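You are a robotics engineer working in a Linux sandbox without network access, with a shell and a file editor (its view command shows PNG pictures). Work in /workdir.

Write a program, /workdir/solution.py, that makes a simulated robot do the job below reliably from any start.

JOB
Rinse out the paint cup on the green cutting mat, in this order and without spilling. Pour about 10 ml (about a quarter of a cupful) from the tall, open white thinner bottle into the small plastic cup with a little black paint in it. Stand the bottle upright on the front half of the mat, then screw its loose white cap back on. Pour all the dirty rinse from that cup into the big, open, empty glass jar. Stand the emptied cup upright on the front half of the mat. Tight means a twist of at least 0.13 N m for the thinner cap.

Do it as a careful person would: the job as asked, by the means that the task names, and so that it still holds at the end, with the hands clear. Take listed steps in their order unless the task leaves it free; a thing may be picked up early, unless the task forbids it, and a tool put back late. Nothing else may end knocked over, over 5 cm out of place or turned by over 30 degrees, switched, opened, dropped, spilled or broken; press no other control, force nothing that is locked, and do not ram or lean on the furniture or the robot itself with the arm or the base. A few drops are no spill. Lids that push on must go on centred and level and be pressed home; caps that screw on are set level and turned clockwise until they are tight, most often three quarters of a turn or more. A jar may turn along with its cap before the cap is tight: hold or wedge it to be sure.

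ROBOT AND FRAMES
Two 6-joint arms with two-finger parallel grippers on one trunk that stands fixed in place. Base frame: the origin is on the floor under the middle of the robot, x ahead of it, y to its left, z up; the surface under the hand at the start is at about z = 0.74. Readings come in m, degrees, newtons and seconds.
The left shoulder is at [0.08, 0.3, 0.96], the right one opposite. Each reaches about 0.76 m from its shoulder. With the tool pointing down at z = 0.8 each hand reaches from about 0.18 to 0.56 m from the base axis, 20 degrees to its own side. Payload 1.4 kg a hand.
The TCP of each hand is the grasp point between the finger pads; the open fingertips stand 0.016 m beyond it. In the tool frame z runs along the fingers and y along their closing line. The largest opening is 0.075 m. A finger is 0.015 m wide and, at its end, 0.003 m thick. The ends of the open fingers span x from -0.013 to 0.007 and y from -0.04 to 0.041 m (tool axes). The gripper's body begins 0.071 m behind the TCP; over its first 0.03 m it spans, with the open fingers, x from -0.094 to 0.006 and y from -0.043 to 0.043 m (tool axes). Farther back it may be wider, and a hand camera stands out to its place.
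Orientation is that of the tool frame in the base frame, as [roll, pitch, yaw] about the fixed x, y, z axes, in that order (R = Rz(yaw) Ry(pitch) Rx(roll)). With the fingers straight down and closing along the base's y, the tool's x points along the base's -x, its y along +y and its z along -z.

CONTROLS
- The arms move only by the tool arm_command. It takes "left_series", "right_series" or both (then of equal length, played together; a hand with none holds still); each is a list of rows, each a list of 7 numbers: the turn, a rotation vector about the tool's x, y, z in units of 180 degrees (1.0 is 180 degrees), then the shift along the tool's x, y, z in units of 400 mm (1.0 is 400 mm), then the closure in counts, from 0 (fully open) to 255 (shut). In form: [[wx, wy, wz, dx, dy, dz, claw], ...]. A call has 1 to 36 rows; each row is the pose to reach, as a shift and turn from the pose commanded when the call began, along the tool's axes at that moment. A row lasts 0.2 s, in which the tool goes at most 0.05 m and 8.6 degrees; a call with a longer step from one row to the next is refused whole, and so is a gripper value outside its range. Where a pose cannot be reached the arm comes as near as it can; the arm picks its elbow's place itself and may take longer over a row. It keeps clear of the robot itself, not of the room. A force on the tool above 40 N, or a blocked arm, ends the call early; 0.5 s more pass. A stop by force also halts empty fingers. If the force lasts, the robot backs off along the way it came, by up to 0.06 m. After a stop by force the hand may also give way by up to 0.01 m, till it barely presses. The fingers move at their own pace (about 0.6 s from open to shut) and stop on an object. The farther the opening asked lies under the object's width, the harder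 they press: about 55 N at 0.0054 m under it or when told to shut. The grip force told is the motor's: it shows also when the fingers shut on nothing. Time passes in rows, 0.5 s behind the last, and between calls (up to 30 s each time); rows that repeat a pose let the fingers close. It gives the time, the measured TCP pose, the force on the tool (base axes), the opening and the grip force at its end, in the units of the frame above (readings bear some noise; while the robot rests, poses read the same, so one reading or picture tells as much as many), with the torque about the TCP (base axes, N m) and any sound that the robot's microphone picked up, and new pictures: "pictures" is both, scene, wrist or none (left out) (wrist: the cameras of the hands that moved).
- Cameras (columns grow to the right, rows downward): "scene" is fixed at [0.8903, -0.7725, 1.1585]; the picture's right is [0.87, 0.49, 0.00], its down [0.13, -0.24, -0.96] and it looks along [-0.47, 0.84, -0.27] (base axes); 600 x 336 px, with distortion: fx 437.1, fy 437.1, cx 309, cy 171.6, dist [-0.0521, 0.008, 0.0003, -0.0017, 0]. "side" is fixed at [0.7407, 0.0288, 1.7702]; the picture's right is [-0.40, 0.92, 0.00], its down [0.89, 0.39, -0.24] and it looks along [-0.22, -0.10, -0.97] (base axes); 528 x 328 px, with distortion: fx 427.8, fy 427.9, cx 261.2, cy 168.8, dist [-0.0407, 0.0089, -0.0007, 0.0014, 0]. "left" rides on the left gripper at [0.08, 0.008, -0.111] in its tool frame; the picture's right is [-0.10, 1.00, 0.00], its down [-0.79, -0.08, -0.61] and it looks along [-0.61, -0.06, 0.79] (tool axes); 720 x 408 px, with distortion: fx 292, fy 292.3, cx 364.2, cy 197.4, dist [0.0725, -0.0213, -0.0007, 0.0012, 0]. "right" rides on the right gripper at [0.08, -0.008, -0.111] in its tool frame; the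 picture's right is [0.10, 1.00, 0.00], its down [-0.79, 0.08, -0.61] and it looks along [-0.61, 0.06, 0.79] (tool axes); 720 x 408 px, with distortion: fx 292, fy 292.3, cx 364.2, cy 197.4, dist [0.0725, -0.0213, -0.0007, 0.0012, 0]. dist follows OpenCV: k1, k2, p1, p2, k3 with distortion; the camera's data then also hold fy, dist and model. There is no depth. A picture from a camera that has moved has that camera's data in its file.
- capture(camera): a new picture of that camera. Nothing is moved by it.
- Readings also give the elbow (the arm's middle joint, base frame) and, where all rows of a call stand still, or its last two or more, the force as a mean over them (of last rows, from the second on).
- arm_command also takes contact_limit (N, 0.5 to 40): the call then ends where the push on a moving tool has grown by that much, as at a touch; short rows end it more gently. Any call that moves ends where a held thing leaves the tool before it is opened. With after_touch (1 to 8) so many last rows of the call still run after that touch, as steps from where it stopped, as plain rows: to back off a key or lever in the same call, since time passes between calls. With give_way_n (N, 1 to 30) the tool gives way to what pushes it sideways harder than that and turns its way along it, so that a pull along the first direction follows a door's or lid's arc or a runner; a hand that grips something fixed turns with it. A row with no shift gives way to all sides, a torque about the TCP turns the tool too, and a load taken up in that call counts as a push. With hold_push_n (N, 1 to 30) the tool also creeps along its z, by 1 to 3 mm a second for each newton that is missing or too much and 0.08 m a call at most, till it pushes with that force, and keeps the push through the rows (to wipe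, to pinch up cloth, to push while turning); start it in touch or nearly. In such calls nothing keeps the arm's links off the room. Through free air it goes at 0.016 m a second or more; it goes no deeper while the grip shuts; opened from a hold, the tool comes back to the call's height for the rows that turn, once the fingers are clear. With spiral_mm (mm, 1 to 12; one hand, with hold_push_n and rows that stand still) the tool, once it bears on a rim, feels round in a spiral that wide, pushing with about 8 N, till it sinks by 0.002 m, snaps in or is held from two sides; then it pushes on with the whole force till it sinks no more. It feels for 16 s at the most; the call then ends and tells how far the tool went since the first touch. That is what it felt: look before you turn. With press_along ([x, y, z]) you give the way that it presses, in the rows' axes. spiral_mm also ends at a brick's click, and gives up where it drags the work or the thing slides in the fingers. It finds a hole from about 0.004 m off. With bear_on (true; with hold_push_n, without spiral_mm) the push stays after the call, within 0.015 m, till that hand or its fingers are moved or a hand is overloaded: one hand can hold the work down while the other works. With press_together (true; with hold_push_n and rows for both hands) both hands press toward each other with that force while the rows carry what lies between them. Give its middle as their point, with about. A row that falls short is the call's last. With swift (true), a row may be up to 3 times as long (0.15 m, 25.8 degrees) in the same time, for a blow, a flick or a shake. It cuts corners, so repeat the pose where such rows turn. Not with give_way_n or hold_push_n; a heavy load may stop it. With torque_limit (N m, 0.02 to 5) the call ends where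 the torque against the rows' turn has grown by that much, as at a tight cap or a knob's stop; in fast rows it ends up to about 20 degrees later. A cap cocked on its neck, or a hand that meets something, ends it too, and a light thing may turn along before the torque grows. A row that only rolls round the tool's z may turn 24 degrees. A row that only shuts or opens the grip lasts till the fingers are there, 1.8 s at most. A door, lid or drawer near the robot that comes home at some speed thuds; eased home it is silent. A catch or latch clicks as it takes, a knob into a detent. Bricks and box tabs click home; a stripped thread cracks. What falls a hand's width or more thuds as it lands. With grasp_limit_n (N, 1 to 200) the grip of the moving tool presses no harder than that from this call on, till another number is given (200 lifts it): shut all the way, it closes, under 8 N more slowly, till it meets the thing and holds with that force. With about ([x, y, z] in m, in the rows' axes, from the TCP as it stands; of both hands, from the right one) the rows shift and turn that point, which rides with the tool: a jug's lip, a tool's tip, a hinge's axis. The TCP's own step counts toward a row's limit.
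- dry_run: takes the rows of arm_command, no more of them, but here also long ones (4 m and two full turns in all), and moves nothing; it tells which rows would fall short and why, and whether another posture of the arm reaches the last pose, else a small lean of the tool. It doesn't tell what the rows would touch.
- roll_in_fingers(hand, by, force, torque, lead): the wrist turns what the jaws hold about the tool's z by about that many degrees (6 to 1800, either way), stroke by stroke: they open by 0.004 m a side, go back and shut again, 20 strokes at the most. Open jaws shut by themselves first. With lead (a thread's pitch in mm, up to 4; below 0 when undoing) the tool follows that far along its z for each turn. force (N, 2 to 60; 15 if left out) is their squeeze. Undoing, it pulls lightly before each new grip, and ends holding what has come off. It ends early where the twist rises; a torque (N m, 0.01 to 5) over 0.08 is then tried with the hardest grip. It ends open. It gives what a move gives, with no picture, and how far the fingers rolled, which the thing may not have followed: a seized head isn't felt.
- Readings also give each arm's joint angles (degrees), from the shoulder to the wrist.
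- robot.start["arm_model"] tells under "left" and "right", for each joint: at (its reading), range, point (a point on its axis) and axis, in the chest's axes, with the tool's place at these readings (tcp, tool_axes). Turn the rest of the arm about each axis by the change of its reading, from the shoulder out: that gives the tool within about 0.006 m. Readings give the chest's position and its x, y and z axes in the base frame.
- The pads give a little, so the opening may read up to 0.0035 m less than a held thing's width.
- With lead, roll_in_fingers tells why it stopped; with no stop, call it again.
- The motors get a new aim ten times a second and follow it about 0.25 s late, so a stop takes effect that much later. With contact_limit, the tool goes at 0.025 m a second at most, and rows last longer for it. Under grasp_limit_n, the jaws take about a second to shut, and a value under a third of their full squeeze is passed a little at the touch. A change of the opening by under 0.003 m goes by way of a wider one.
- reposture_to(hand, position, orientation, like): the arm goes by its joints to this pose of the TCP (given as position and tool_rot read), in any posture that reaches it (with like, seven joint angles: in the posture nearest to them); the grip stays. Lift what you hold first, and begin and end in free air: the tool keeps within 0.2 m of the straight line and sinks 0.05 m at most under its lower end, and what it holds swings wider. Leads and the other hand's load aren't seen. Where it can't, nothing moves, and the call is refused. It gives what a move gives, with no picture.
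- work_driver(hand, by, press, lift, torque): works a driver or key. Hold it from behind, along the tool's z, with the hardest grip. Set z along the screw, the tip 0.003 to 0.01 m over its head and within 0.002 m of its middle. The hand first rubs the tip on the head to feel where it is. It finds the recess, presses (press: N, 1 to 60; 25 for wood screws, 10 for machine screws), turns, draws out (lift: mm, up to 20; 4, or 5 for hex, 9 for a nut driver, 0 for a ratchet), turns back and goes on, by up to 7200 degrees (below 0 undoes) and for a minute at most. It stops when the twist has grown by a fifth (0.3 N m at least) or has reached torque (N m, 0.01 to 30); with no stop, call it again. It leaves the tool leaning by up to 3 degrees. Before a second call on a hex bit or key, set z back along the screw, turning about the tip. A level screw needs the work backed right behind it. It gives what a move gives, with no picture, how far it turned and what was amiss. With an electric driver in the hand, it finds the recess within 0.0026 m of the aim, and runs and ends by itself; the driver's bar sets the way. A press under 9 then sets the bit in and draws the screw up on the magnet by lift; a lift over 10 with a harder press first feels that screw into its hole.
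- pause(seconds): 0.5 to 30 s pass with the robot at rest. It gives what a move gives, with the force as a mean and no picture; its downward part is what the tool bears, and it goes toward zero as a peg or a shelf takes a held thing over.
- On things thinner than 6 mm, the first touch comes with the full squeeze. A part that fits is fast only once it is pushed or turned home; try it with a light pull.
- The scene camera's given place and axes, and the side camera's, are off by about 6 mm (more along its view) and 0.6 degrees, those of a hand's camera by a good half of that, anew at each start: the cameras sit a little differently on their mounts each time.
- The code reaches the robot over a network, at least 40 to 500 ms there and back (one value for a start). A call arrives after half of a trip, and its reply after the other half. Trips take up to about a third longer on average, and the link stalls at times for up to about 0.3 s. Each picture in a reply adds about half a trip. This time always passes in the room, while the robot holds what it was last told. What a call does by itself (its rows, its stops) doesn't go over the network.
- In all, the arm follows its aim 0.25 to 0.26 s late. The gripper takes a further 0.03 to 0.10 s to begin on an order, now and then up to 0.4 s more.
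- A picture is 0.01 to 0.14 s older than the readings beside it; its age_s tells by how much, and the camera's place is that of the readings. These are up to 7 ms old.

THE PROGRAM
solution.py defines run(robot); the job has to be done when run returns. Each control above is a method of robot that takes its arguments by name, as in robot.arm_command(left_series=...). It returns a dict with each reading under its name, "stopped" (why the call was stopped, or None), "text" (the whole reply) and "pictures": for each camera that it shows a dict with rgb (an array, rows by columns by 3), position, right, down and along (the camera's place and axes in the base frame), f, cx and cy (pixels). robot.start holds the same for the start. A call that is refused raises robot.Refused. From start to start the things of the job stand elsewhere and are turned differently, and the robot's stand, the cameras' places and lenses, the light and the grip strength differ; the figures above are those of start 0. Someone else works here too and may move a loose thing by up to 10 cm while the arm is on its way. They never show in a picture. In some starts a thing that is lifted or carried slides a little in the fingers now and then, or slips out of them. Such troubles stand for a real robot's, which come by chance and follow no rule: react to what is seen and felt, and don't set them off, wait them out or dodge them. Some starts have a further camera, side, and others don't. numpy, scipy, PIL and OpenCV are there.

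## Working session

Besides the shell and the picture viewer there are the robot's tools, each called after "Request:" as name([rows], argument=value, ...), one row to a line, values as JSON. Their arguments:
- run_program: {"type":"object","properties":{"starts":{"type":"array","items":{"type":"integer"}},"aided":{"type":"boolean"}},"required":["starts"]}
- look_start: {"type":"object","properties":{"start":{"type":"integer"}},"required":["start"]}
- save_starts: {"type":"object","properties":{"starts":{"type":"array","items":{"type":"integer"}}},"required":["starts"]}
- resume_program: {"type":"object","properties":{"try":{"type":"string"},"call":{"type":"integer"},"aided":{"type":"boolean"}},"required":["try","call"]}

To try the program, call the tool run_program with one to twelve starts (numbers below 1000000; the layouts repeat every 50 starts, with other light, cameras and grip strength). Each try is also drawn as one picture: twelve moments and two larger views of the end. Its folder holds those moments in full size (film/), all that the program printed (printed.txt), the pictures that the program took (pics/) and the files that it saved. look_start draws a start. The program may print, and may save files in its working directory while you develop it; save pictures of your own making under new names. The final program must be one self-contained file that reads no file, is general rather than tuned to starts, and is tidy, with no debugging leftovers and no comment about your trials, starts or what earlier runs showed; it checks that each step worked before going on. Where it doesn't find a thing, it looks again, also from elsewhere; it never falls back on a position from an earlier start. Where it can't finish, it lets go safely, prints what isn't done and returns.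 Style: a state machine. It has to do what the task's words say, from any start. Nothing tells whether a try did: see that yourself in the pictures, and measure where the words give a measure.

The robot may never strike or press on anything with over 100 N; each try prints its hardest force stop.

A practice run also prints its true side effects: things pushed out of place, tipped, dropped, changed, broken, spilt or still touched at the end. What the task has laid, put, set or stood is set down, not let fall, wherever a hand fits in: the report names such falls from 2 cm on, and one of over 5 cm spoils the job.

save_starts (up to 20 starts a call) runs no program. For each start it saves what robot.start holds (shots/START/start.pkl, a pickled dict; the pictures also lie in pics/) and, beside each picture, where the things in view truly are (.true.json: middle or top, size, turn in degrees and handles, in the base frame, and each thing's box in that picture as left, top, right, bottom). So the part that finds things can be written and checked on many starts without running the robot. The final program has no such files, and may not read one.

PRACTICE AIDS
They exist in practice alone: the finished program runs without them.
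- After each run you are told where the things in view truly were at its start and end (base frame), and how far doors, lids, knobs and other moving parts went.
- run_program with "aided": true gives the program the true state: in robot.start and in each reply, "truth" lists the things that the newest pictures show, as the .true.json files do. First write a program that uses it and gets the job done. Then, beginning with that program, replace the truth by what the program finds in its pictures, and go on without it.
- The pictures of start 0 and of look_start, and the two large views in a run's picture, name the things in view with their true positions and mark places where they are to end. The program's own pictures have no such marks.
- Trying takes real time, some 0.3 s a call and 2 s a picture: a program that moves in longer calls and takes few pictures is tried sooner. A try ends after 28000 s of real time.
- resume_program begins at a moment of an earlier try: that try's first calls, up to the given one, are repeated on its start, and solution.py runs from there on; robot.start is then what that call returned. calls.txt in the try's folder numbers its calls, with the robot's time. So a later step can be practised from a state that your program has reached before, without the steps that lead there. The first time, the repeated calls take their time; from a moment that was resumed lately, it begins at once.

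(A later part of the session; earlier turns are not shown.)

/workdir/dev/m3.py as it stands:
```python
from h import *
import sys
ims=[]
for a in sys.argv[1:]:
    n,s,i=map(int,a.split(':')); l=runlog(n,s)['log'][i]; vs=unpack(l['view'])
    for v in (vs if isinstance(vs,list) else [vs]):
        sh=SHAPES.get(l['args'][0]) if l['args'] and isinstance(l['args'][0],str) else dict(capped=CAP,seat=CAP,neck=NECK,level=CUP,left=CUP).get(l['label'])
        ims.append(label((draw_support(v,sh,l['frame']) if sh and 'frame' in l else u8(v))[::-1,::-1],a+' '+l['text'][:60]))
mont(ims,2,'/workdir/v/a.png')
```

```bash
cd /workdir; cat src/a_base.py src/b_vision.py
```

```text
"""Rinse out a paint cup: pour thinner into it, cap the bottle, empty the cup into the jar.

Places are given in the mat's frame: its axes follow the printed grid, x and y are close to
those of the robot's base, and z is the height over the mat. Every picture from a hand camera
is located on that grid, which also calibrates the arm. The things are solids of revolution
and are found by their outlines. Lengths are in metres; angles are in degrees, except for
joint angles and rotation vectors, which are in radians.
"""
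import heapq
import itertools
from collections import Counter, namedtuple

import cv2
import numpy as np
from scipy import ndimage
from scipy.spatial import cKDTree
from scipy.spatial.transform import Rotation

TABLE_HEIGHT = 0.742
GRID_PITCH = 0.0254
UP = np.array([0.0, 0.0, 1.0])


class Setback(Exception):
    """A step did not work; the state machine decides how to go on."""


class Stop(Setback):
    """The robot ended a move early."""


def succeeds(action, *arguments):
    """Tells whether there was a way to do the action."""
    try:
        action(*arguments)
    except Stop:
        raise
    except Setback:
        return False
    return True


# --------------------------------------------------------------------------- geometry

def rotation(vector):
    return cv2.Rodrigues(np.asarray(vector, float).reshape(3, 1))[0]


def rotation_vector(matrix):
    return Rotation.from_matrix(matrix).as_rotvec()


def about_y(degrees):
    return rotation([0, np.radians(degrees), 0])


def about_z(degrees):
    return rotation([0, 0, np.radians(degrees)])


def pose(axes, place):
    result = np.eye(4)
    result[:3, :3], result[:3, 3] = axes, place
    return result


def standing(xy, z=0.0):
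    return pose(np.eye(3), [xy[0], xy[1], z])


def inverse(frame):
    return pose(frame[:3, :3].T, -frame[:3, :3].T @ frame[:3, 3])


def transform(frame, points):
    return np.asarray(points) @ frame[:3, :3].T + frame[:3, 3]


def shifted(frame, shift):
    return pose(frame[:3, :3], frame[:3, 3] + shift)


def turned(frame, turn, pivot):
    return pose(turn @ frame[:3, :3], pivot + turn @ (frame[:3, 3] - pivot))


def nudged(frame, twist):
    """The frame shifted by twist[:3] and turned about its own origin by twist[3:]."""
    return pose(rotation(twist[3:]) @ frame[:3, :3], frame[:3, 3] + twist[:3])


def twist_between(start, end):
    turn = cv2.Rodrigues(end[:3, :3] @ start[:3, :3].T)[0].ravel()
    return np.concatenate([end[:3, 3] - start[:3, 3], turn])


def unit(vectors):
    return vectors / (np.linalg.norm(vectors, axis=-1, keepdims=True) + 1e-12)


def distance(a, b):
    return float(np.linalg.norm(np.subtract(a, b)))


def direction(heading):
    return about_z(heading)[:, 0]


def wrapped(angle):
    return (angle + 180) % 360 - 180


def heading_of(vector):
    return float(np.degrees(np.arctan2(vector[1], vector[0])))


def tilt_of(frame):
    return float(np.degrees(np.arccos(np.clip(frame[2, 2], -1, 1))))


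def facing(tool):
    """The heading of a hand that is held with its camera underneath or behind."""
    return heading_of(tool[:3, 2] - tool[:3, 0])


def tool_axes(heading, pitch):
    """Fingers along the heading, pitch below level, closing level, camera underneath."""
    return about_z(heading) @ about_y(90 + pitch)


def tool_at(place, heading, pitch, point=(0, 0, 0)):
    """The tool pose that has the given point of the tool frame at the place."""
    axes = tool_axes(heading, pitch)
    return pose(axes, place - axes @ point)


# --------------------------------------------------------------------------- pictures

FULL_OPENING = 0.075
# Sections through a finger, in the tool frame: z, x of the back edge, thickness.
FINGER_SECTIONS = np.array([(0.016, -0.009, 0.003), (-0.014, -0.033, 0.007), (-0.034, -0.052, 0.015),
                            (-0.045, -0.070, 0.020), (-0.053, -0.094, 0.023), (-0.070, -0.094, 0.025)])
FINGER_FRONT = 0.007
PALM_Z = -0.060


class View:
    """One picture with the camera's model and pose."""

    def __init__(self, picture):
        self.rgb = np.asarray(picture["rgb"], np.float32)
        self.matrix = np.array([[picture["f"], 0, picture["cx"]],
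                                [0, picture.get("fy", picture["f"]), picture["cy"]], [0, 0, 1.0]])
        self.distortion = np.asarray(picture.get("dist", np.zeros(5)), float)
        axes = np.array([picture["right"], picture["down"], picture["along"]]).T
        self.pose = pose(Rotation.from_matrix(axes).as_matrix(), picture["position"] - TABLE_HEIGHT * UP)
        self.smooth = cv2.GaussianBlur(self.rgb, (0, 0), 0.8)
        # Red over green is low on the mat and on its lines, and high on all else, even on glass.
        red, green, blue = cv2.split(self.smooth)
        self.pale = np.minimum(red / (green + 3), 1)
        self.mat = ((self.pale < 0.62) & (green > 0.9 * blue) & (green > 15)).astype(np.float32)
        self.tool, self.opening = None, FULL_OPENING
        self.hand_mask = np.zeros(self.pale.shape, np.float32)
        self.free_depth = np.full(self.pale.shape, 9, np.float32)
        self.on_grid = False

    def project(self, points):
        local = (np.asarray(points) - self.pose[:3, 3]) @ self.pose[:3, :3]
        depth = np.maximum(local[..., 2], 1e-3)
        x, y = local[..., 0] / depth, local[..., 1] / depth
        k1, k2, p1, p2, k3 = self.distortion
        xc, yc = np.clip(x, -1.4, 1.4), np.clip(y, -1.0, 1.0)
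        r2 = xc * xc + yc * yc
        gain = 1 + r2 * (k1 + r2 * (k2 + r2 * k3))
        u = x * gain + 2 * p1 * xc * yc + p2 * (r2 + 2 * xc * xc)
        v = y * gain + 2 * p2 * xc * yc + p1 * (r2 + 2 * yc * yc)
        return np.stack([u, v], -1) * self.matrix.diagonal()[:2] + self.matrix[:2, 2]

    def rays(self, pixels):
        """Lines of sight in the camera's own axes."""
        flat = cv2.undistortPointsIter(np.asarray(pixels, float).reshape(-1, 1, 2), self.matrix,
                                       self.distortion, None, None, (3, 20, 1e-6)).reshape(-1, 2)
        return np.column_stack([flat, np.ones(len(flat))])

    @staticmethod
    def sample(image, pixels, outside=None):
        lead = pixels.shape[:-1]
        flat = np.clip(pixels.reshape(-1, 2), -1e4, 1e4).astype(np.float32)
        padded = np.zeros((len(flat) // 1024 + 1, 1024, 2), np.float32)
        padded.reshape(-1, 2)[:len(flat)] = flat
        border = cv2.BORDER_REPLICATE if outside is None else cv2.BORDER_CONSTANT
        values = cv2.remap(image, padded, None, cv2.INTER_LINEAR, borderMode=border, borderValue=outside or 0)
        return values.reshape((-1,) + image.shape[2:])[:len(flat)].reshape(lead + image.shape[2:])

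    def silhouette(self, clouds):
        """The part of the picture that the hulls of these clouds of points cover, with a margin."""
        mask = np.zeros(self.pale.shape, np.uint8)
        for cloud in clouds:
            pixels = np.clip(self.project(cloud), -5000, 5000)
            cv2.fillConvexPoly(mask, cv2.convexHull(pixels.round().astype(np.int32)), 1)
        return cv2.dilate(mask, np.ones((7, 7), np.uint8)).astype(np.float32)

    def attach(self, tool, opening):
        """Marks where the camera's own fingers (1) and palm (2) cover the picture."""
        self.tool, self.opening = tool, opening
        fingers = [[(x, side * (opening / 2 + y), z) for z, back, thick in pair
                    for x in (FINGER_FRONT, back) for y in (0, thick)]
                   for side in (-1, 1) for pair in zip(FINGER_SECTIONS, FINGER_SECTIONS[1:])]
        palm = [list(itertools.product((FINGER_FRONT, -0.094), (-0.05, 0.05), (PALM_Z, -0.11)))]
        self.hand_mask = np.maximum(self.silhouette(transform(tool, fingers)),
                                    2 * self.silhouette(transform(tool, palm)))

    def obstruct(self, centres, radii):
        """Marks that nothing behind these balls can be seen."""
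        depths = (centres - self.pose[:3, 3]) @ self.pose[:3, 2]
        pixels = np.clip(self.project(centres), -5000, 5000).round().astype(int).tolist()
        for k in np.argsort(-depths)[:np.sum(depths > 0.05)]:
            size = int(self.matrix[0, 0] * (radii[k] + 0.005) / depths[k])
            cv2.circle(self.free_depth, pixels[k], size, float(depths[k]), -1)

    def at(self, image, points):
        return self.sample(image, self.project(points))

    def sees(self, points):
        """Which of the points are in the picture and not behind a hand."""
        pixels = self.project(points)
        cover = self.sample(self.hand_mask, pixels, outside=2)
        if self.tool is None:
            return cover < 0.1
        between = np.abs((points - self.tool[:3, 3]) @ self.tool[:3, 1]) < self.opening / 2 + 0.002
        depths = (points - self.pose[:3, 3]) @ self.pose[:3, 2]
        return (cover < np.where(between, 1.1, 0.1)) & (depths < self.sample(self.free_depth, pixels))


# --------------------------------------------------------------------------- the mat's grid

def grid_line_pixels(view):
    """Points on the mat's thin bright lines, with the lines' directions."""
    image = view.rgb[..., 1] + 0.5 * view.rgb[..., 2]
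    ground = cv2.GaussianBlur(image, (0, 0), 4.0)
    gx, gy, xx, yy, xy = (ndimage.gaussian_filter(image, 1.1, order, truncate=5)
                          for order in ((0, 1), (1, 0), (0, 2), (2, 0), (1, 1)))
    root = np.hypot((xx - yy) / 2, xy)
    across, along = (xx + yy) / 2 - root, (xx + yy) / 2 + root
    angle = 0.5 * np.arctan2(2 * xy, xx - yy) + np.pi / 2
    nx, ny = np.cos(angle), np.sin(angle)
    step = -(gx * nx + gy * ny) / np.minimum(across, -1e-6)
    keep = ndimage.binary_erosion(view.mat, iterations=3)
    keep &= (-across > 0.02 * ground + 0.5) & (np.abs(along) < -0.4 * across) & (np.abs(step) < 0.55)
    rows, columns = np.nonzero(keep)
    pixels = np.column_stack([columns + (step * nx)[keep], rows + (step * ny)[keep]])
    return pixels, np.column_stack([-ny[keep], nx[keep]])


def on_mat(camera, rays):
    lines = rays @ camera[:3, :3].T
    return camera[:2, 3] - lines[:, :2] * (camera[2, 3] / np.minimum(lines[:, 2:], -0.01))


def jacobian(function, x, step=1e-5):
    value = function(x)
    return value, np.stack([(function(x + step * e) - value) / step for e in np.eye(len(x))], -1)


def off_grid(lengths):
    return (lengths + GRID_PITCH / 2) % GRID_PITCH - GRID_PITCH / 2


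def square_up(camera, pixels, tangents, rays):
    """Turns the camera until the stretches of line that it sees run along the x and y axes."""
    a, b = cKDTree(pixels).query_pairs(24, output_type="ndarray").T
    chords = pixels[b] - pixels[a]
    straightness = np.minimum(*(np.abs((unit(chords) * tangents[end]).sum(1)) for end in (a, b)))
    on_one_line = (np.linalg.norm(chords, axis=1) > 17) & (straightness > 0.987)
    planes = unit(np.cross(rays[a[on_one_line]], rays[b[on_one_line]]))
    for scale in np.repeat([0.08, 0.04, 0.02], 5):
        normals = planes @ camera[:3, :3].T
        axis = np.eye(3)[np.abs(normals[:, :2]).argmin(1)]
        miss, slope = (normals * axis).sum(1), np.cross(normals, axis)
        weighted = slope.T / (1 + (miss / scale) ** 2) ** 2
        camera = nudged(camera, np.r_[0, 0, 0, -np.linalg.solve(weighted @ slope + np.eye(3), weighted @ miss)])
    return camera


def locate_on_grid(view, spread):
    """Fits the camera's pose to the grid, beginning at view.pose with the covariance spread.

    Gives the pose, its information matrix and the crossing of the grid that goes with the pose,
    or None where too little of the grid shows.
    """
    pixels, tangents = grid_line_pixels(view)
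    if len(pixels) < 600:
        return None
    rays, ahead, beside = (view.rays(pixels + step) for step in (0, tangents, tangents[:, ::-1] * (1, -1)))
    uncalibrated = np.trace(spread[3:, 3:]) > np.radians(1.5) ** 2
    camera = square_up(view.pose, pixels, tangents, rays) if uncalibrated else view.pose
    places = on_mat(camera, rays)
    course = np.abs(unit(on_mat(camera, ahead) - places))
    family = np.eye(2, dtype=bool)[course.argmin(1)]
    pixel_size = np.abs(on_mat(camera, beside) - places)[family]
    keep = (course.min(1) < 0.25) & (pixel_size < 0.004) & (pixel_size > 1e-4) & (rays @ camera[2, :3] < -0.12)
    if family[keep].sum(0).min() < (200 if uncalibrated else 100):
        return None
    rays, family, pixel_size, offsets = rays[keep], family[keep], pixel_size[keep], places[keep] - camera[:2, 3]

    scales = 1 + np.linspace(-1, 1, 61) * (0.03 if uncalibrated else 0.008) / max(camera[2, 3], 0.03)
    waves = np.array([[np.exp(2j * np.pi * scale * offsets[family[:, k], k] / GRID_PITCH).sum() for k in (0, 1)]
                      for scale in scales])
    best = np.abs(waves).sum(1).argmax()
    crossing = camera[:2, 3] + np.angle(waves[best]) / (2 * np.pi) * GRID_PITCH
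    camera = shifted(camera, camera[2, 3] * (scales[best] - 1) * UP)

    prior = np.linalg.inv(9 * spread)
    trust = min(0.7, 1500 / len(rays))
    for scale in np.repeat([2.0, 1.0, 0.6], 3):
        lines, slope = jacobian(lambda twist: (on_mat(nudged(camera, twist), rays) - crossing)[family], np.zeros(6))
        miss = off_grid(lines) / pixel_size
        slope /= pixel_size[:, None]
        weighted = trust * slope.T / (1 + (miss / scale) ** 2) ** 2
        information = weighted @ slope
        pull = prior @ twist_between(camera, view.pose)
        camera = nudged(camera, np.linalg.solve(information + prior, pull - weighted @ miss))
    hits, by_chance = np.abs(miss) < 0.8, 1.6 * pixel_size / GRID_PITCH
    return (camera, information, crossing) if min(np.mean((hits - by_chance)[f]) for f in family.T) > 0.2 else None


# --------------------------------------------------------------------------- outlines

BORDER, CREASE, LINE = range(3)
RING = np.array([direction(heading) for heading in range(0, 360, 30)])


class Shape:
    """A solid of revolution about z.

    profile holds (radius, z) from foot to top. Each ring is (radius, z, first, last, kind): an
    edge that shows from first to last degrees on either side of the direction to the camera.
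    """

    def __init__(self, profile, rings, spacing):
        self.profile = np.array(profile) / 1000
        self.radius, self.height = self.profile.max(0)
        sides = []
        for a, b in zip(self.profile, self.profile[1:]):
            count = int(distance(a, b) / spacing + 0.5)
            sides += [(*(a + (b - a) * (k + 0.5) / count), *unit(b - a)) for k in range(count)]
        self.sides = np.array(sides)
        arcs = []
        for radius, z, first, last, kind in rings:
            count = max(2, int(np.radians(last - first) * radius / 1000 / spacing))
            angles = np.radians(first + (last - first) * (np.arange(count) + 0.5) / count)
            arcs += [(radius / 1000, z / 1000, sign * angle, kind) for angle in angles for sign in (-1, 1)]
        self.arcs = np.array(arcs)
        self.kinds = np.concatenate([np.full(2 * len(sides), BORDER), self.arcs[:, 3].astype(int)])
        levels = np.linspace(0, self.height, int(self.height / 0.013) + 2)
        self.surface = np.vstack([self.radius_at(z) * RING + z * UP for z in levels])

    def radius_at(self, z):
        return np.interp(z, self.profile[:, 1], self.profile[:, 0])

    def edges(self, eye):
        """Points on the edges seen from eye (any leading axes), and the edges' directions there."""
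        facing = np.arctan2(eye[..., 1:2], eye[..., 0:1])
        r, z, dr, dz = np.tile(self.sides, (2, 1)).T
        hand = np.repeat([-1, 1], len(self.sides))
        cosine = (r - dr / dz * (z - eye[..., 2:3])) / (np.hypot(eye[..., 0:1], eye[..., 1:2]) + 1e-6)
        angle = facing + hand * np.arccos(np.clip(cosine, -1, 1))
        angle = np.concatenate([angle, facing + self.arcs[:, 2]], -1)
        r, z = np.concatenate([r, self.arcs[:, 0]]), np.concatenate([z, self.arcs[:, 1]])
        dr, dz = (np.pad(hand * part, (0, len(self.arcs))) for part in (dr, dz))
        around = np.arange(len(r)) >= len(hand)
        c, s, one = np.cos(angle), np.sin(angle), np.ones_like(angle)
        return (np.stack([r * c, r * s, z * one], -1),
                np.stack([dr * c - around * s, dr * s + around * c, dz * one], -1))

    def gap(self, points):
        """Roughly how far points, given in the shape's own frame, lie outside it."""
        radial, z = np.hypot(points[..., 0], points[..., 1]), points[..., 2]
        beside, beyond = radial - self.radius_at(z), np.maximum(z - self.height, -z)
        return np.where((beside > 0) & (beyond > 0), np.hypot(beside, beyond), np.maximum(beside, beyond))


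BOTTLE_BODY = [(30.3, 5), (30.3, 137), (29, 143), (26.2, 149), (21.5, 154), (14.3, 159), (12.9, 164)]
FOOT_AND_LABEL = [(29.3, 2, 0, 70, BORDER), (30, 82.3, 0, 65, CREASE), (30, 137, 0, 65, CREASE)]
BOTTLE = Shape(BOTTLE_BODY + [(12.5, 178)], FOOT_AND_LABEL + [(12.3, 178.3, 0, 180, CREASE)], 0.003)
CAPPED_BOTTLE = Shape(BOTTLE_BODY + [(14, 164.8), (15.2, 165.6), (15.2, 182)],
                      FOOT_AND_LABEL + [(15, 182, 0, 180, CREASE)], 0.003)
NECK = Shape([(12.6, 163), (12.4, 177)],
             [(14.2, 159.5, 0, 70, CREASE), (12.3, 177.7, 95, 180, BORDER), (10.6, 178, 0, 120, CREASE)], 0.0015)
CAP = Shape([(15.2, 0), (15.2, 16)], [(15.1, 0, 0, 80, BORDER), (15, 16, 0, 80, CREASE), (15, 16.2, 95, 180, BORDER)],
            0.0015)
CUP = Shape([(15.9, 0), (22.2, 38)], [(15.6, 0, 0, 70, BORDER), (22.5, 37.9, 0, 180, LINE)], 0.002)
JAR_PROFILE, JAR_FOOT = [(34.2, 4), (34.2, 70), (32.3, 76), (29.5, 83), (28.3, 92)], (33.8, 2.7, 0, 70, BORDER)
JAR = Shape(JAR_PROFILE, [JAR_FOOT, (27.5, 92, 0, 180, LINE)], 0.004)
JAR_FROM_THE_SIDE = Shape(JAR_PROFILE, [JAR_FOOT], 0.004)


def edge_pixels(view, points, tangents):
    """Where edges lie in the picture, and their normals, which point outward on a border."""
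    pixels = view.project(points)
    along = unit(view.project(points + 1e-4 * tangents) - pixels)
    return pixels, along[..., ::-1] * (-1, 1)


def edge_candidates(view, pixels, normals, kinds, reach):
    """The strongest edges across each model edge: their offsets in pixels and strengths (0 to 1)."""
    steps = np.arange(-reach - 2, reach + 2.01, 0.5)
    across = pixels[:, None] + steps[:, None] * normals[:, None]
    along = (normals[:, ::-1] * (1, -1))[:, None]
    colour = np.mean([view.sample(view.smooth, across + k * along) for k in (-1, 0, 1)], 0)
    colour = ndimage.gaussian_filter1d(colour, 1.0, axis=1)
    change = colour[:, 2:] - colour[:, :-2]
    level = ndimage.uniform_filter1d(colour, 13, axis=1)[:, 1:-1] + 12
    response = np.linalg.norm(change / level, axis=-1)
    red = np.pad(colour[..., 0], ((0, 0), (2, 2)), "edge")
    ridge = np.maximum(2 * red[:, 3:-3] - red[:, 6:] - red[:, :-6], 0) / level[..., 0]
    response = np.where((kinds == LINE)[:, None], ridge, response)
    before, peak, after = response[:, :-2], response[:, 1:-1], response[:, 2:]
    offsets = steps[2:-2] + 0.25 * (after - before) / np.maximum(2 * peak - before - after, 1e-6)
    strengths = np.where((peak >= before) & (peak > after), peak ** 2 / (peak ** 2 + 0.1 ** 2), 0)
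    order = np.argsort(-strengths, 1)[:, :6]
    return np.take_along_axis(offsets, order, 1).clip(-99, 99), np.take_along_axis(strengths, order, 1)


def match_edges(slope, offsets, strengths, x, widths):
    """Moves x (in units of its prior spread) so that the model's edges meet the candidates."""
    start = x
    for width in widths:
        misses = offsets - (slope @ x)[:, None]
        votes = strengths * np.exp(-0.5 * (misses / width) ** 2)
        shares = votes / (votes.sum(1, keepdims=True) + 0.15)
        weighted = 0.3 * slope.T / width ** 2
        x = np.linalg.solve(weighted * shares.sum(1) @ slope + np.eye(len(start)),
                            weighted @ (shares * offsets).sum(1))
    support = (strengths * np.exp(-0.5 * (offsets - (slope @ x)[:, None]) ** 2)).max(1)
    return x, support


def fit_edges(views, model, spread):
    """Finds the parameters at which model(view, x) -> (points, tangents, kinds) fits the views.

    The parameters are expected near zero, within spread. Gives them and the share of the
    model's visible edges that the pictures bear out.
    """
    spread = np.asarray(spread, float)
    x, support = np.zeros(len(spread)), np.zeros(1)
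    for stage in range(3):
        parts = []
        for view in views:
            points, tangents, kinds = model(view, x * spread)
            seen = view.sees(points)
            if seen.sum() < 10:
                continue
            pixels, normals = edge_pixels(view, points[seen], tangents[seen])
            _, motion = jacobian(lambda y: view.project(model(view, y * spread)[0][seen]), x, 1e-2)
            slope = np.einsum("nij,ni->nj", motion, normals)
            reach = 4 if stage else int(np.clip(2.5 * np.median(np.linalg.norm(slope, axis=1)), 4, 30))
            offsets, strengths = edge_candidates(view, pixels, normals, kinds[seen], reach)
            parts.append((slope, offsets + (slope @ x)[:, None], strengths))
        if not parts:
            return np.zeros(len(spread)), 0.0
        slope, offsets, strengths = (np.concatenate(part) for part in zip(*parts))
        starts = [x]
        if stage == 0:
            guesses = np.random.default_rng(0).normal(size=(800, len(x))) * np.linspace(0.3, 1.3, 800)[:, None]
            misses = (offsets[::2] - (guesses @ slope[::2].T)[..., None]).astype(np.float32)
            merit = (strengths[::2] / (1 + (misses / 2.5) ** 2)).max(2).sum(1)
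            starts += list(guesses[np.argsort(-merit)[:8]])
        widths = np.repeat([1.5, 1.0, 0.7] if stage else [3.0, 2.0, 1.2], 3)
        x, support = max((match_edges(slope, offsets, strengths, start, widths) for start in starts),
                         key=lambda result: result[1].sum() - result[0] @ result[0])
    return x * spread, float(support.mean())


def fit_shape(views, shape, frame, shift, lift=0.0, lean=0.0, pivot=0.0):
    """Refines a shape's pose; gives the pose and how well it is borne out (0 to 1).

    It may be off by about shift across its axis and lift along it, and lean by about lean
    degrees about the point of its axis at the height pivot.
    """
    def placed(x):
        return frame @ shifted(turned(np.eye(4), rotation([x[3], x[4], 0]), pivot * UP), x[:3])

    def model(view, x):
        where = placed(x)
        points, tangents = shape.edges(transform(inverse(where), view.pose[:3, 3]))
        return transform(where, points), tangents @ where[:3, :3].T, shape.kinds

    x, support = fit_edges(views, model, [shift, shift, lift, np.radians(lean), np.radians(lean)])
    return placed(x), support


def agreement(view, shape, frame):
    """How well the picture's edges, however faint, run along those of the shape (up to 1)."""
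    points, tangents = shape.edges(transform(inverse(frame), view.pose[:3, 3]))
    points, tangents = transform(frame, points), tangents @ frame[:3, :3].T
    pixels, normals = edge_pixels(view, points, tangents)
    near = pixels + np.arange(-1, 2)[:, None, None] * normals
    across, along = (((view.sample(view.smooth, near + step) - view.sample(view.smooth, near - step)) ** 2).sum((0, 2))
                     for step in (normals, normals[:, ::-1] * (1, -1)))
    seen = view.sees(points)
    return float(((across - along) / (across + along + 36))[seen].sum() / max(seen.sum(), 30))


# Edges of a finger that its camera sees (mm): both ends as (x, distance behind the pad, z), and a count.
FINGER_EDGES = [((-4, -0.2, 15), (-35, 1.3, -16), 16), ((6, 0, 4), (8.5, 1.6, -48.7), 12),
                ((8.5, 1.3, 13.2), (8.3, 6.2, -14), 12), ((8.3, 6.2, -14), (8.4, 22.6, -54), 16),
                ((5.2, 0.5, 16.3), (5.5, 1.7, 16.6), 3)]
RACK_EDGE = ((7, -30, -63.6), (7, -2, -63.6), 20)
RAIL_EDGE = ((-1, -33, -69.8), (-1, -15, -69.8), 12)


def fit_mount(pictures, mount):
    """The camera's true pose in the tool frame, from where the open fingers show in its pictures."""
    views = [View(picture) for picture in pictures]
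    for view in views:
        view.pose = mount
    points, tangents = [], []
    camera_side = np.sign(mount[1, 3])
    for side, own_edge in ((camera_side, RACK_EDGE), (-camera_side, RAIL_EDGE)):
        for first, last, count in FINGER_EDGES + [own_edge]:
            a, b = (np.array([first, last]) / 1000 + (0, FULL_OPENING / 2, 0)) * (1, side, 1)
            points += [a + (b - a) * (k + 0.5) / count for k in range(count)]
            tangents += [unit(b - a)] * count

    def model(_, x):
        return transform(nudged(np.eye(4), x), points), np.array(tangents), np.full(len(points), CREASE)

    x, support = fit_edges(views, model, [0.003] * 3 + [0.004] * 3)
    return inverse(nudged(np.eye(4), x)) @ mount if support > 0.45 else mount
```

```bash
cd /workdir/dev; rm -f ../v/a.png; python3 m3.py 47:720:106 47:720:120; ls -la ../v/a.png
```

```text
-rw-r--r-- 1 agent agent 1710245 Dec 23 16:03 ../v/a.png
```

View /workdir/v/a.png

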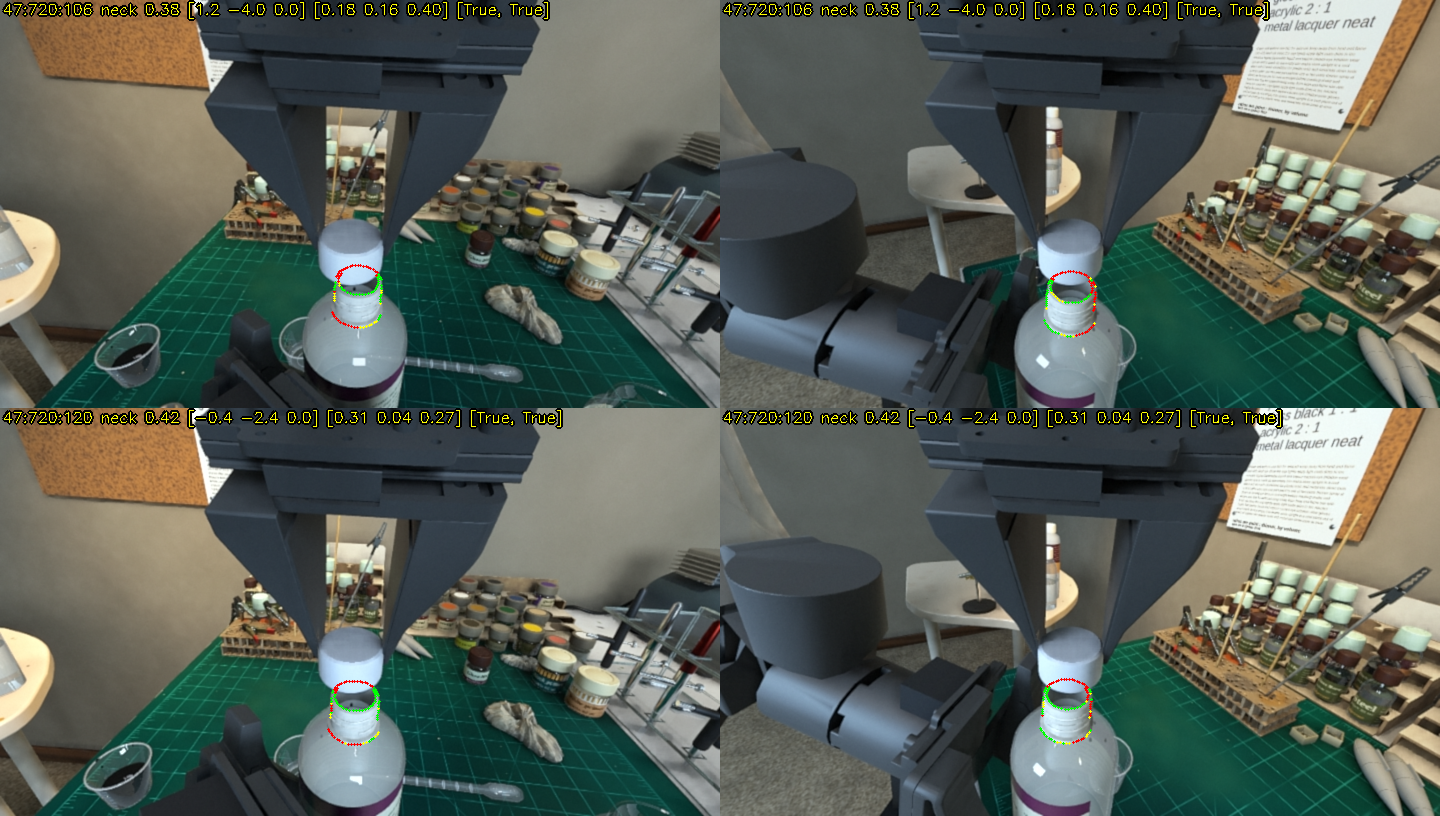

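```bash
cd /workdir; grep -h " neck " runs/04[3-7]_start*/log.txt | awk '{print $4}' | sort -n | tr '\n' ' '
```

```text
0.38 0.40 0.42 0.44 0.45 0.47 0.48 0.48 0.50 0.52 0.53 0.54 0.54 0.56 0.56 0.58 0.58 0.59 0.59 0.61 0.62 0.63 0.64 0.65 0.66 0.69 
```

```bash
cd /workdir; cat src/c_arm.py
```

```text
# --------------------------------------------------------------------------- arms

JOINTS = [0, 1, 3, 4, 5, 6]
MOST_ROWS = 36
# How far each joint trails its command while it slides against its friction.
FRICTION_LAG = np.radians([0.14, 0.65, 0.40, 0.22, 0.18, 0.20])
STIFFNESS = np.array([75, 75, 75, 17, 10, 8])  # N m a radian
# How far each link trails its motor.
BACKLASH = np.radians([0.15, 0.04, 0.01, 0.01, 0.03, 0.03])
HAND_MIDDLE = np.array([-0.035, 0, -0.1])
# Calibration terms: the joints' offsets, sag and play, and twists of the arm's base and of the camera's seat.
OFFSET, SAG, PLAY, BASE, SEAT = (slice(first, first + 6) for first in range(0, 30, 6))
CALIBRATION_SPREAD = np.concatenate([np.radians([0.4, 0.7, 0.9, 2.5, 2.5, 2.5]), np.radians([0, 0.15, 0.15, 0.2, 0.1, 0]),
                                     np.radians([0.05, 0.03, 0.04, 0.05, 0.08, 0.08]),
                                     [0.0025, 0.0025, 0.002], np.radians([0.3, 0.5, 0]),
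                                     [0.0006] * 3, np.radians([0.3] * 3)])
USUAL_SAG = np.radians([0, -0.27, 0, -0.35, -0.05, 0])
USUAL_LEAN = np.radians([0, -0.8, 0])


class Arm:
    """Kinematics and calibration of one arm. Joint angles q are true ones unless called a reading."""

    def __init__(self, side, start):
        self.side = side
        model = start["arm_model"][side]
        chest = pose(np.array(start["chest axes"]).T, start["chest position"] - TABLE_HEIGHT * UP)
        self.home = np.radians(model["at"])[JOINTS]
        self.limits = np.radians(model["range"])[JOINTS].T
        self.axes = unit(np.array(model["axis"])[JOINTS]) @ chest[:3, :3].T
        self.points = transform(chest, np.array(model["point"])[JOINTS])
        self.home_tool = chest @ pose(Rotation.from_matrix(np.array(model["tool_axes"]).T).as_matrix(), model["tcp"])
        self.terms = np.concatenate([np.zeros(6), USUAL_SAG, np.zeros(9), USUAL_LEAN, np.zeros(6)])
        self.home_levers = self.levers(self.home[None], HAND_MIDDLE)
        # The readings are more nearly right about the TCP's place than about the tool's turn.
        spread = np.diag(CALIBRATION_SPREAD)
        spread[BASE][:3] -= self.chain(self.home[None])[1][0, :3] @ spread[OFFSET]
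        self.covariance = spread @ spread.T
        self.reading, self.slack = self.home, np.zeros(6)
        self.read(start)
        self.mount = inverse(self.chain(self.reading[None], as_read=True)[0][0]) @ View(start["pictures"][side]).pose
        self.command, self.sliding = self.reading.copy(), np.zeros(6)
        self.claw = 0
        self.held, self.grip, self.width = None, None, None
        self.way_out = None
        self.lift, self.lift_point = 0.0, np.zeros(3)
        self.berth = 0.0

    def chain(self, q, as_read=False):
        """Tool poses, Jacobians and points on the joint axes for rows of joint angles."""
        base = np.eye(4) if as_read else nudged(self.home_tool, self.terms[BASE]) @ inverse(self.home_tool)
        turn, shift = np.tile(base[:3, :3], (len(q), 1, 1)), np.tile(base[:3, 3], (len(q), 1))
        axes, points = [], []
        for axis, point, angle in zip(self.axes, self.points, (q - self.home).T):
            axes.append(turn @ axis)
            points.append(turn @ point + shift)
            turn = turn @ Rotation.from_rotvec(angle[:, None] * axis).as_matrix()
            shift = points[-1] - turn @ point
        tools = np.tile(np.eye(4), (len(q), 1, 1))
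        tools[:, :3, :3], tools[:, :3, 3] = turn, shift
        tools = tools @ self.home_tool
        axes, points = np.stack(axes, 1), np.stack(points, 1)
        slopes = np.concatenate([np.cross(axes, tools[:, None, :3, 3] - points), axes], 2)
        return tools, slopes.transpose(0, 2, 1), points

    def levers(self, q, point):
        """The lever arm, about each joint, of an upward force at a point of the tool frame."""
        tools, slopes, _ = self.chain(q)
        return slopes[:, 2] + np.einsum("nij,ni->nj", slopes[:, 3:], np.cross(tools[:, :3, :3] @ point, UP))

    def solve(self, goals):
        """Joint angles for tool poses, and by how many degrees each stays inside the arm's limits."""
        goals = np.array(goals).reshape(-1, 4, 4)
        places = goals[:, :3, 3]
        q = np.tile(self.home, (len(goals), 1))
        reach, home_reach = places - self.points[0], self.home_tool[:3, 3] - self.points[0]
        q[:, 0] += self.axes[0, 2] * (np.arctan2(reach[:, 1], reach[:, 0]) - np.arctan2(*home_reach[1::-1]))
        low, high = self.limits + (np.maximum(self.terms[OFFSET], 0), np.minimum(self.terms[OFFSET], 0))
        low[2] = np.radians(22)  # keeps the elbow bent
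        weights = np.array([1, 1, 1, 0.2, 0.2, 0.2])
        busy = np.ones(len(goals), bool)
        for _ in range(30):
            tools, slopes, _ = self.chain(q[busy])
            turns = Rotation.from_matrix(goals[busy, :3, :3] @ tools[:, :3, :3].transpose(0, 2, 1)).as_rotvec()
            miss = np.column_stack([places[busy] - tools[:, :3, 3], turns]) * weights
            size = np.linalg.norm(miss, axis=1)
            slopes = (slopes * weights[:, None]).transpose(0, 2, 1)
            damping = (1e-7 + 0.05 * size ** 2)[:, None, None] * np.eye(6)
            step = np.linalg.solve(slopes @ slopes.transpose(0, 2, 1) + damping, slopes @ miss[..., None])[..., 0]
            q[busy] = np.clip(q[busy] + step / np.maximum(1, 2 * np.abs(step).max(1, keepdims=True)), low, high)
            busy[busy] = size > 1e-4
            if not busy.any():
                break
        margins = np.degrees(np.minimum(q - low, high - q))
        margins[:, 2] = np.minimum(margins[:, 2], np.maximum(self.bend(q) - 4, 0)) / 2  # little reach is left to spare
        return q, np.where(busy, -1, margins.min(1))

    def bend(self, q):
        """By how many degrees the arm is bent when it reaches from the shoulder's true place, not the calibrated one."""
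        joints = self.chain(q)[2]
        span = np.linalg.norm(joints[:, 3] - joints[:, 1] + joints[:, 0] - self.points[0], axis=1)
        return 2 * np.degrees(np.arccos(np.minimum(span / (distance(*self.points[1:3]) + distance(*self.points[2:4])), 1)))

    def reach(self, goals):
        """Joint angles for tool poses that must all be within reach."""
        q, margins = self.solve(goals)
        if margins.min() < 0:
            raise Setback(f"the {self.side} arm cannot reach so far")
        return q

    def offsets(self, q):
        """True joint angles less their readings, and how that varies with the sag terms."""
        lever = (self.levers(q, HAND_MIDDLE) - self.home_levers) / 0.3
        return self.terms[OFFSET] + self.terms[SAG] * lever + self.terms[PLAY], lever

    def read(self, reply):
        joints = np.radians(reply[self.side + "_joint angles"])[JOINTS]
        tools, slopes, _ = self.chain(joints[None], as_read=True)
        slope = slopes[0, :3]
        miss = reply[self.side + "_position"] - TABLE_HEIGHT * UP - tools[0, :3, 3]
        joints += slope.T @ np.linalg.solve(slope @ slope.T + 0.02 * np.eye(3), miss)
        kept = np.ones(len(self.terms))
        kept[PLAY] = 0.95 * np.exp(-np.abs(joints - self.reading) / np.radians(15))
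        self.terms *= kept
        self.covariance = self.covariance * np.outer(kept, kept) + np.diag((1 - kept ** 2) * CALIBRATION_SPREAD ** 2)
        self.reading, self.slack = joints, np.clip(self.slack + joints - self.reading, -BACKLASH, BACKLASH)
        self.opening = reply[self.side + "_gripper_width"]

    @property
    def q(self):
        return self.reading - self.slack + self.offsets(self.reading[None])[0][0]

    @property
    def tool(self):
        return self.chain(self.q[None])[0][0]

    @property
    def load(self):
        """The pose of the held thing."""
        return self.tool @ self.grip

    @property
    def still_holds(self):
        return self.held is not None and abs(self.opening - self.width) < 0.005

    def camera_for(self, tool):
        return tool @ nudged(np.eye(4), self.terms[SEAT]) @ self.mount

    def camera_slope(self):
        """How the camera's pose changes with the calibration terms."""
        tool, slope = self.tool, np.zeros((6, len(self.terms)))
        joints = self.chain(self.q[None])[1][0]
        slope[:, OFFSET] = slope[:, PLAY] = joints
        slope[:, SAG] = joints * self.offsets(self.reading[None])[1]
        slope[:, BASE] = np.eye(6)
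        slope[:3, BASE][:, 3:] = np.cross(np.eye(3), (tool - self.home_tool)[:3, 3]).T
        slope[:, SEAT] = np.kron(np.eye(2), tool[:3, :3])
        slope[:3] += np.cross(slope[3:].T, (self.camera_for(tool) - tool)[:3, 3]).T
        return slope

    def learn(self, camera, noise):
        """Adjusts the calibration to a measured camera pose with the covariance noise."""
        before = self.terms.copy()
        for _ in range(3):
            slope = self.camera_slope()
            gain = self.covariance @ slope.T @ np.linalg.inv(slope @ self.covariance @ slope.T + noise)
            miss = twist_between(self.camera_for(self.tool), camera)
            self.terms = before + gain @ (miss + slope @ (self.terms - before))
        self.covariance = self.covariance - gain @ slope @ self.covariance

    def locate(self, picture, origin):
        """Makes a view of a picture from this hand, and learns from the grid in it.

        origin is a crossing of the grid; the first picture that shows the grid fixes it.
        """
        view = View(picture)
        view.pose = self.camera_for(self.tool)
        slope = self.camera_slope()
        floor = np.diag([0.0001] * 3 + [0.0003] * 3) ** 2
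        found = locate_on_grid(view, slope @ self.covariance @ slope.T + floor)
        if found:
            camera, information, crossing = found
            noise = np.linalg.inv(information + np.eye(6)) + floor
            # Turn and height come first: they tell which cell of the grid lies under the camera.
            self.learn(camera, 4 * noise + np.diag([1, 1, 0, 0, 0, 0]))
            slide = (self.camera_for(self.tool) - camera)[:2, 3]
            origin = crossing + slide if origin is None else origin
            slide += off_grid(origin - crossing - slide)
            self.learn(shifted(camera, [*slide, 0]), noise)
        view.pose, view.on_grid = self.camera_for(self.tool), bool(found)
        view.attach(self.tool, self.opening)
        return view, origin

    def commands(self, path):
        """What to command so that the soft joints follow the path despite their friction.

        The tool then also pulls upward with self.lift newtons at self.lift_point.
        """
        readings, result = path - self.offsets(path)[0], []
        for previous, reading in zip([self.reading - self.slack, *readings], readings):
            self.sliding = np.clip(self.sliding + (reading - previous) / np.radians(0.15), -1, 1)
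            result.append(reading + (FRICTION_LAG + BACKLASH) * self.sliding)
        return result + self.lift * self.levers(path, self.lift_point) / STIFFNESS

    def rows(self, commands):
        tools = self.chain(np.vstack([self.command, commands]), as_read=True)[0]
        steps = inverse(tools[0]) @ tools[1:]
        return [[*map(float, rotation_vector(step[:3, :3]) / np.pi), *map(float, step[:3, 3] / 0.4), self.claw]
                for step in steps]

    def timed(self, route, pace):
        """Joint angles, one set a row, that run through the route with a soft start and stop.

        At pace 1 the tool goes up to 0.035 m or 6 degrees in a row.
        """
        route = np.vstack([self.q, route])
        fine = np.vstack([np.linspace(a, b, 12, endpoint=False) for a, b in zip(route, route[1:])] + [route[-1]])
        tools = self.chain(fine)[0]
        twists = np.array([twist_between(a, b) for a, b in zip(tools, tools[1:])])
        effort = np.max([np.linalg.norm(twists[:, :3], axis=1) / 0.035,
                         np.linalg.norm(twists[:, 3:], axis=1) / np.radians(6),
                         np.abs(np.diff(fine, axis=0)).max(1) / np.radians(10)], 0)
        along = np.concatenate([[0], np.cumsum(effort / pace + 1e-9)])
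        count = int(along[-1] + min(3, 1 + 3 * along[-1]))
        speeds = np.minimum(np.minimum(np.arange(count), np.arange(count)[::-1]) + 1, 3)
        marks = np.cumsum(speeds) / speeds.sum() * along[-1]
        return np.column_stack([np.interp(marks, along, joint) for joint in fine.T])


def straight(start, end, point=(0, 0, 0)):
    """Poses from start (left out) to end that carry the given point of the frame along a line."""
    a, b = transform(start, point), transform(end, point)
    turn = twist_between(start, end)[3:]
    count = int(max(distance(a, b) / 0.015, np.linalg.norm(turn) / np.radians(6))) + 1
    result = []
    for share in np.arange(1, count + 1) / count:
        axes = rotation(share * turn) @ start[:3, :3]
        result.append(pose(axes, a + share * (b - a) - axes @ point))
    return result


def through(*poses):
    return [step for start, end in zip(poses, poses[1:]) for step in straight(start, end)]


class Body:
    """Moves the arms and takes their pictures."""

    def __init__(self, robot):
        self.robot = robot
        self.left, self.right = self.arms = [Arm(side, robot.start) for side in ("left", "right")]
        self.origin = None

    def other(self, arm):
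        return self.left if arm is self.right else self.right

    def call(self, control, commands, **options):
        try:
            return control(**{arm.side + "_series": arm.rows(rows) for arm, rows in commands.items()}, **options)
        except self.robot.Refused as refusal:
            for arm in commands:
                arm.command = arm.reading.copy()
            raise Setback(f"a move was refused ({refusal})") from refusal

    def rehearse(self, commands):
        """The robot knows its own bulk best. If it would halt the move, the arms keep a wider berth from then on."""
        if "would meet" in self.call(self.robot.dry_run, commands)["text"]:
            for arm in self.arms:
                arm.berth += 0.005
            raise Setback("the robot would meet itself")

    def send(self, commands, **options):
        """Sends rows of joint commands; raises Stop if the robot does not play them out.

        After its last row, an arm that merely sags may be told as blocked. It has then arrived all the same.
        """
        reply = self.call(self.robot.arm_command, commands, **options)
        for arm in self.arms:
            arm.read(reply)
        stop, failures = reply["stopped"], []
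        for arm, rows in commands.items():
            arm.command = np.array(rows[-1])
            if stop or f"{arm.side} hand out of reach" in reply["text"]:
                played = not stop or "blocked" in stop and f"row {len(rows)} " in stop
                if not played or np.abs(arm.commands(arm.q[None]) - rows[-1]).max() > np.radians(3):
                    failures.append(stop or f"the {arm.side} arm fell short")
                arm.command = arm.reading + (0 if stop else FRICTION_LAG * arm.sliding)
        if failures:
            raise Stop(failures[0])
        return reply

    def play(self, paths, learn=0.5, rest=0, **options):
        """Plays timed paths. The share learn of a miss at their end is made up for from then on."""
        count = max(map(len, paths.values())) + rest
        paths = {arm: np.pad(path, ((0, count - len(path)), (0, 0)), "edge") for arm, path in paths.items()}
        commands = {arm: arm.commands(path) for arm, path in paths.items()}
        for first in range(0, max(1, count - 1), MOST_ROWS - 1):
            part = {arm: rows[first:first + MOST_ROWS] for arm, rows in commands.items()}
            self.rehearse(part)
            reply = self.send(part, **options)
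        for arm, path in paths.items():
            arm.command += (0 if reply["stopped"] else learn) * np.clip(arm.q - path[-1], -0.02, 0.02)
        return reply

    def inch(self, arm, joints, axes, shift):
        """Shifts the tool a little along some axes by as many joints; friction holds the other joints still."""
        steps = np.zeros(6)
        steps[joints] = np.linalg.solve(arm.chain(arm.q[None])[1][0][np.ix_(axes, joints)], shift)
        steps = np.where(np.abs(steps) < np.radians(0.06), 0, np.clip(steps, -0.05, 0.05))
        sliding = np.where(steps, np.sign(steps), arm.sliding)
        start = arm.command + 0.8 * FRICTION_LAG * (sliding - arm.sliding)
        arm.sliding = sliding
        self.send({arm: np.linspace(start, start + steps, 2 + int(np.linalg.norm(shift) / 0.0015))})

    def follow(self, arm, poses, pace=1.0, **options):
        return self.play({arm: arm.timed(arm.reach(poses), pace)}, **options)

    def move(self, arm, goal, pace=1.0, **options):
        return self.follow(arm, straight(arm.tool, goal), pace, **options)

    def wait(self, arm, rows=2, **options):
        return self.send({arm: np.tile(arm.command, (rows, 1))}, **options)

    def set_grip(self, arm, opening, force=200):
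        arm.claw = int(round(255 * (1 - opening / FULL_OPENING)))
        try:
            self.wait(arm, grasp_limit_n=force)
        except Stop:
            self.wait(arm)

    def look(self, arm, picture=None):
        picture = picture or self.robot.capture(camera=arm.side)["pictures"][arm.side]
        view, self.origin = arm.locate(picture, self.origin)
        return view
```

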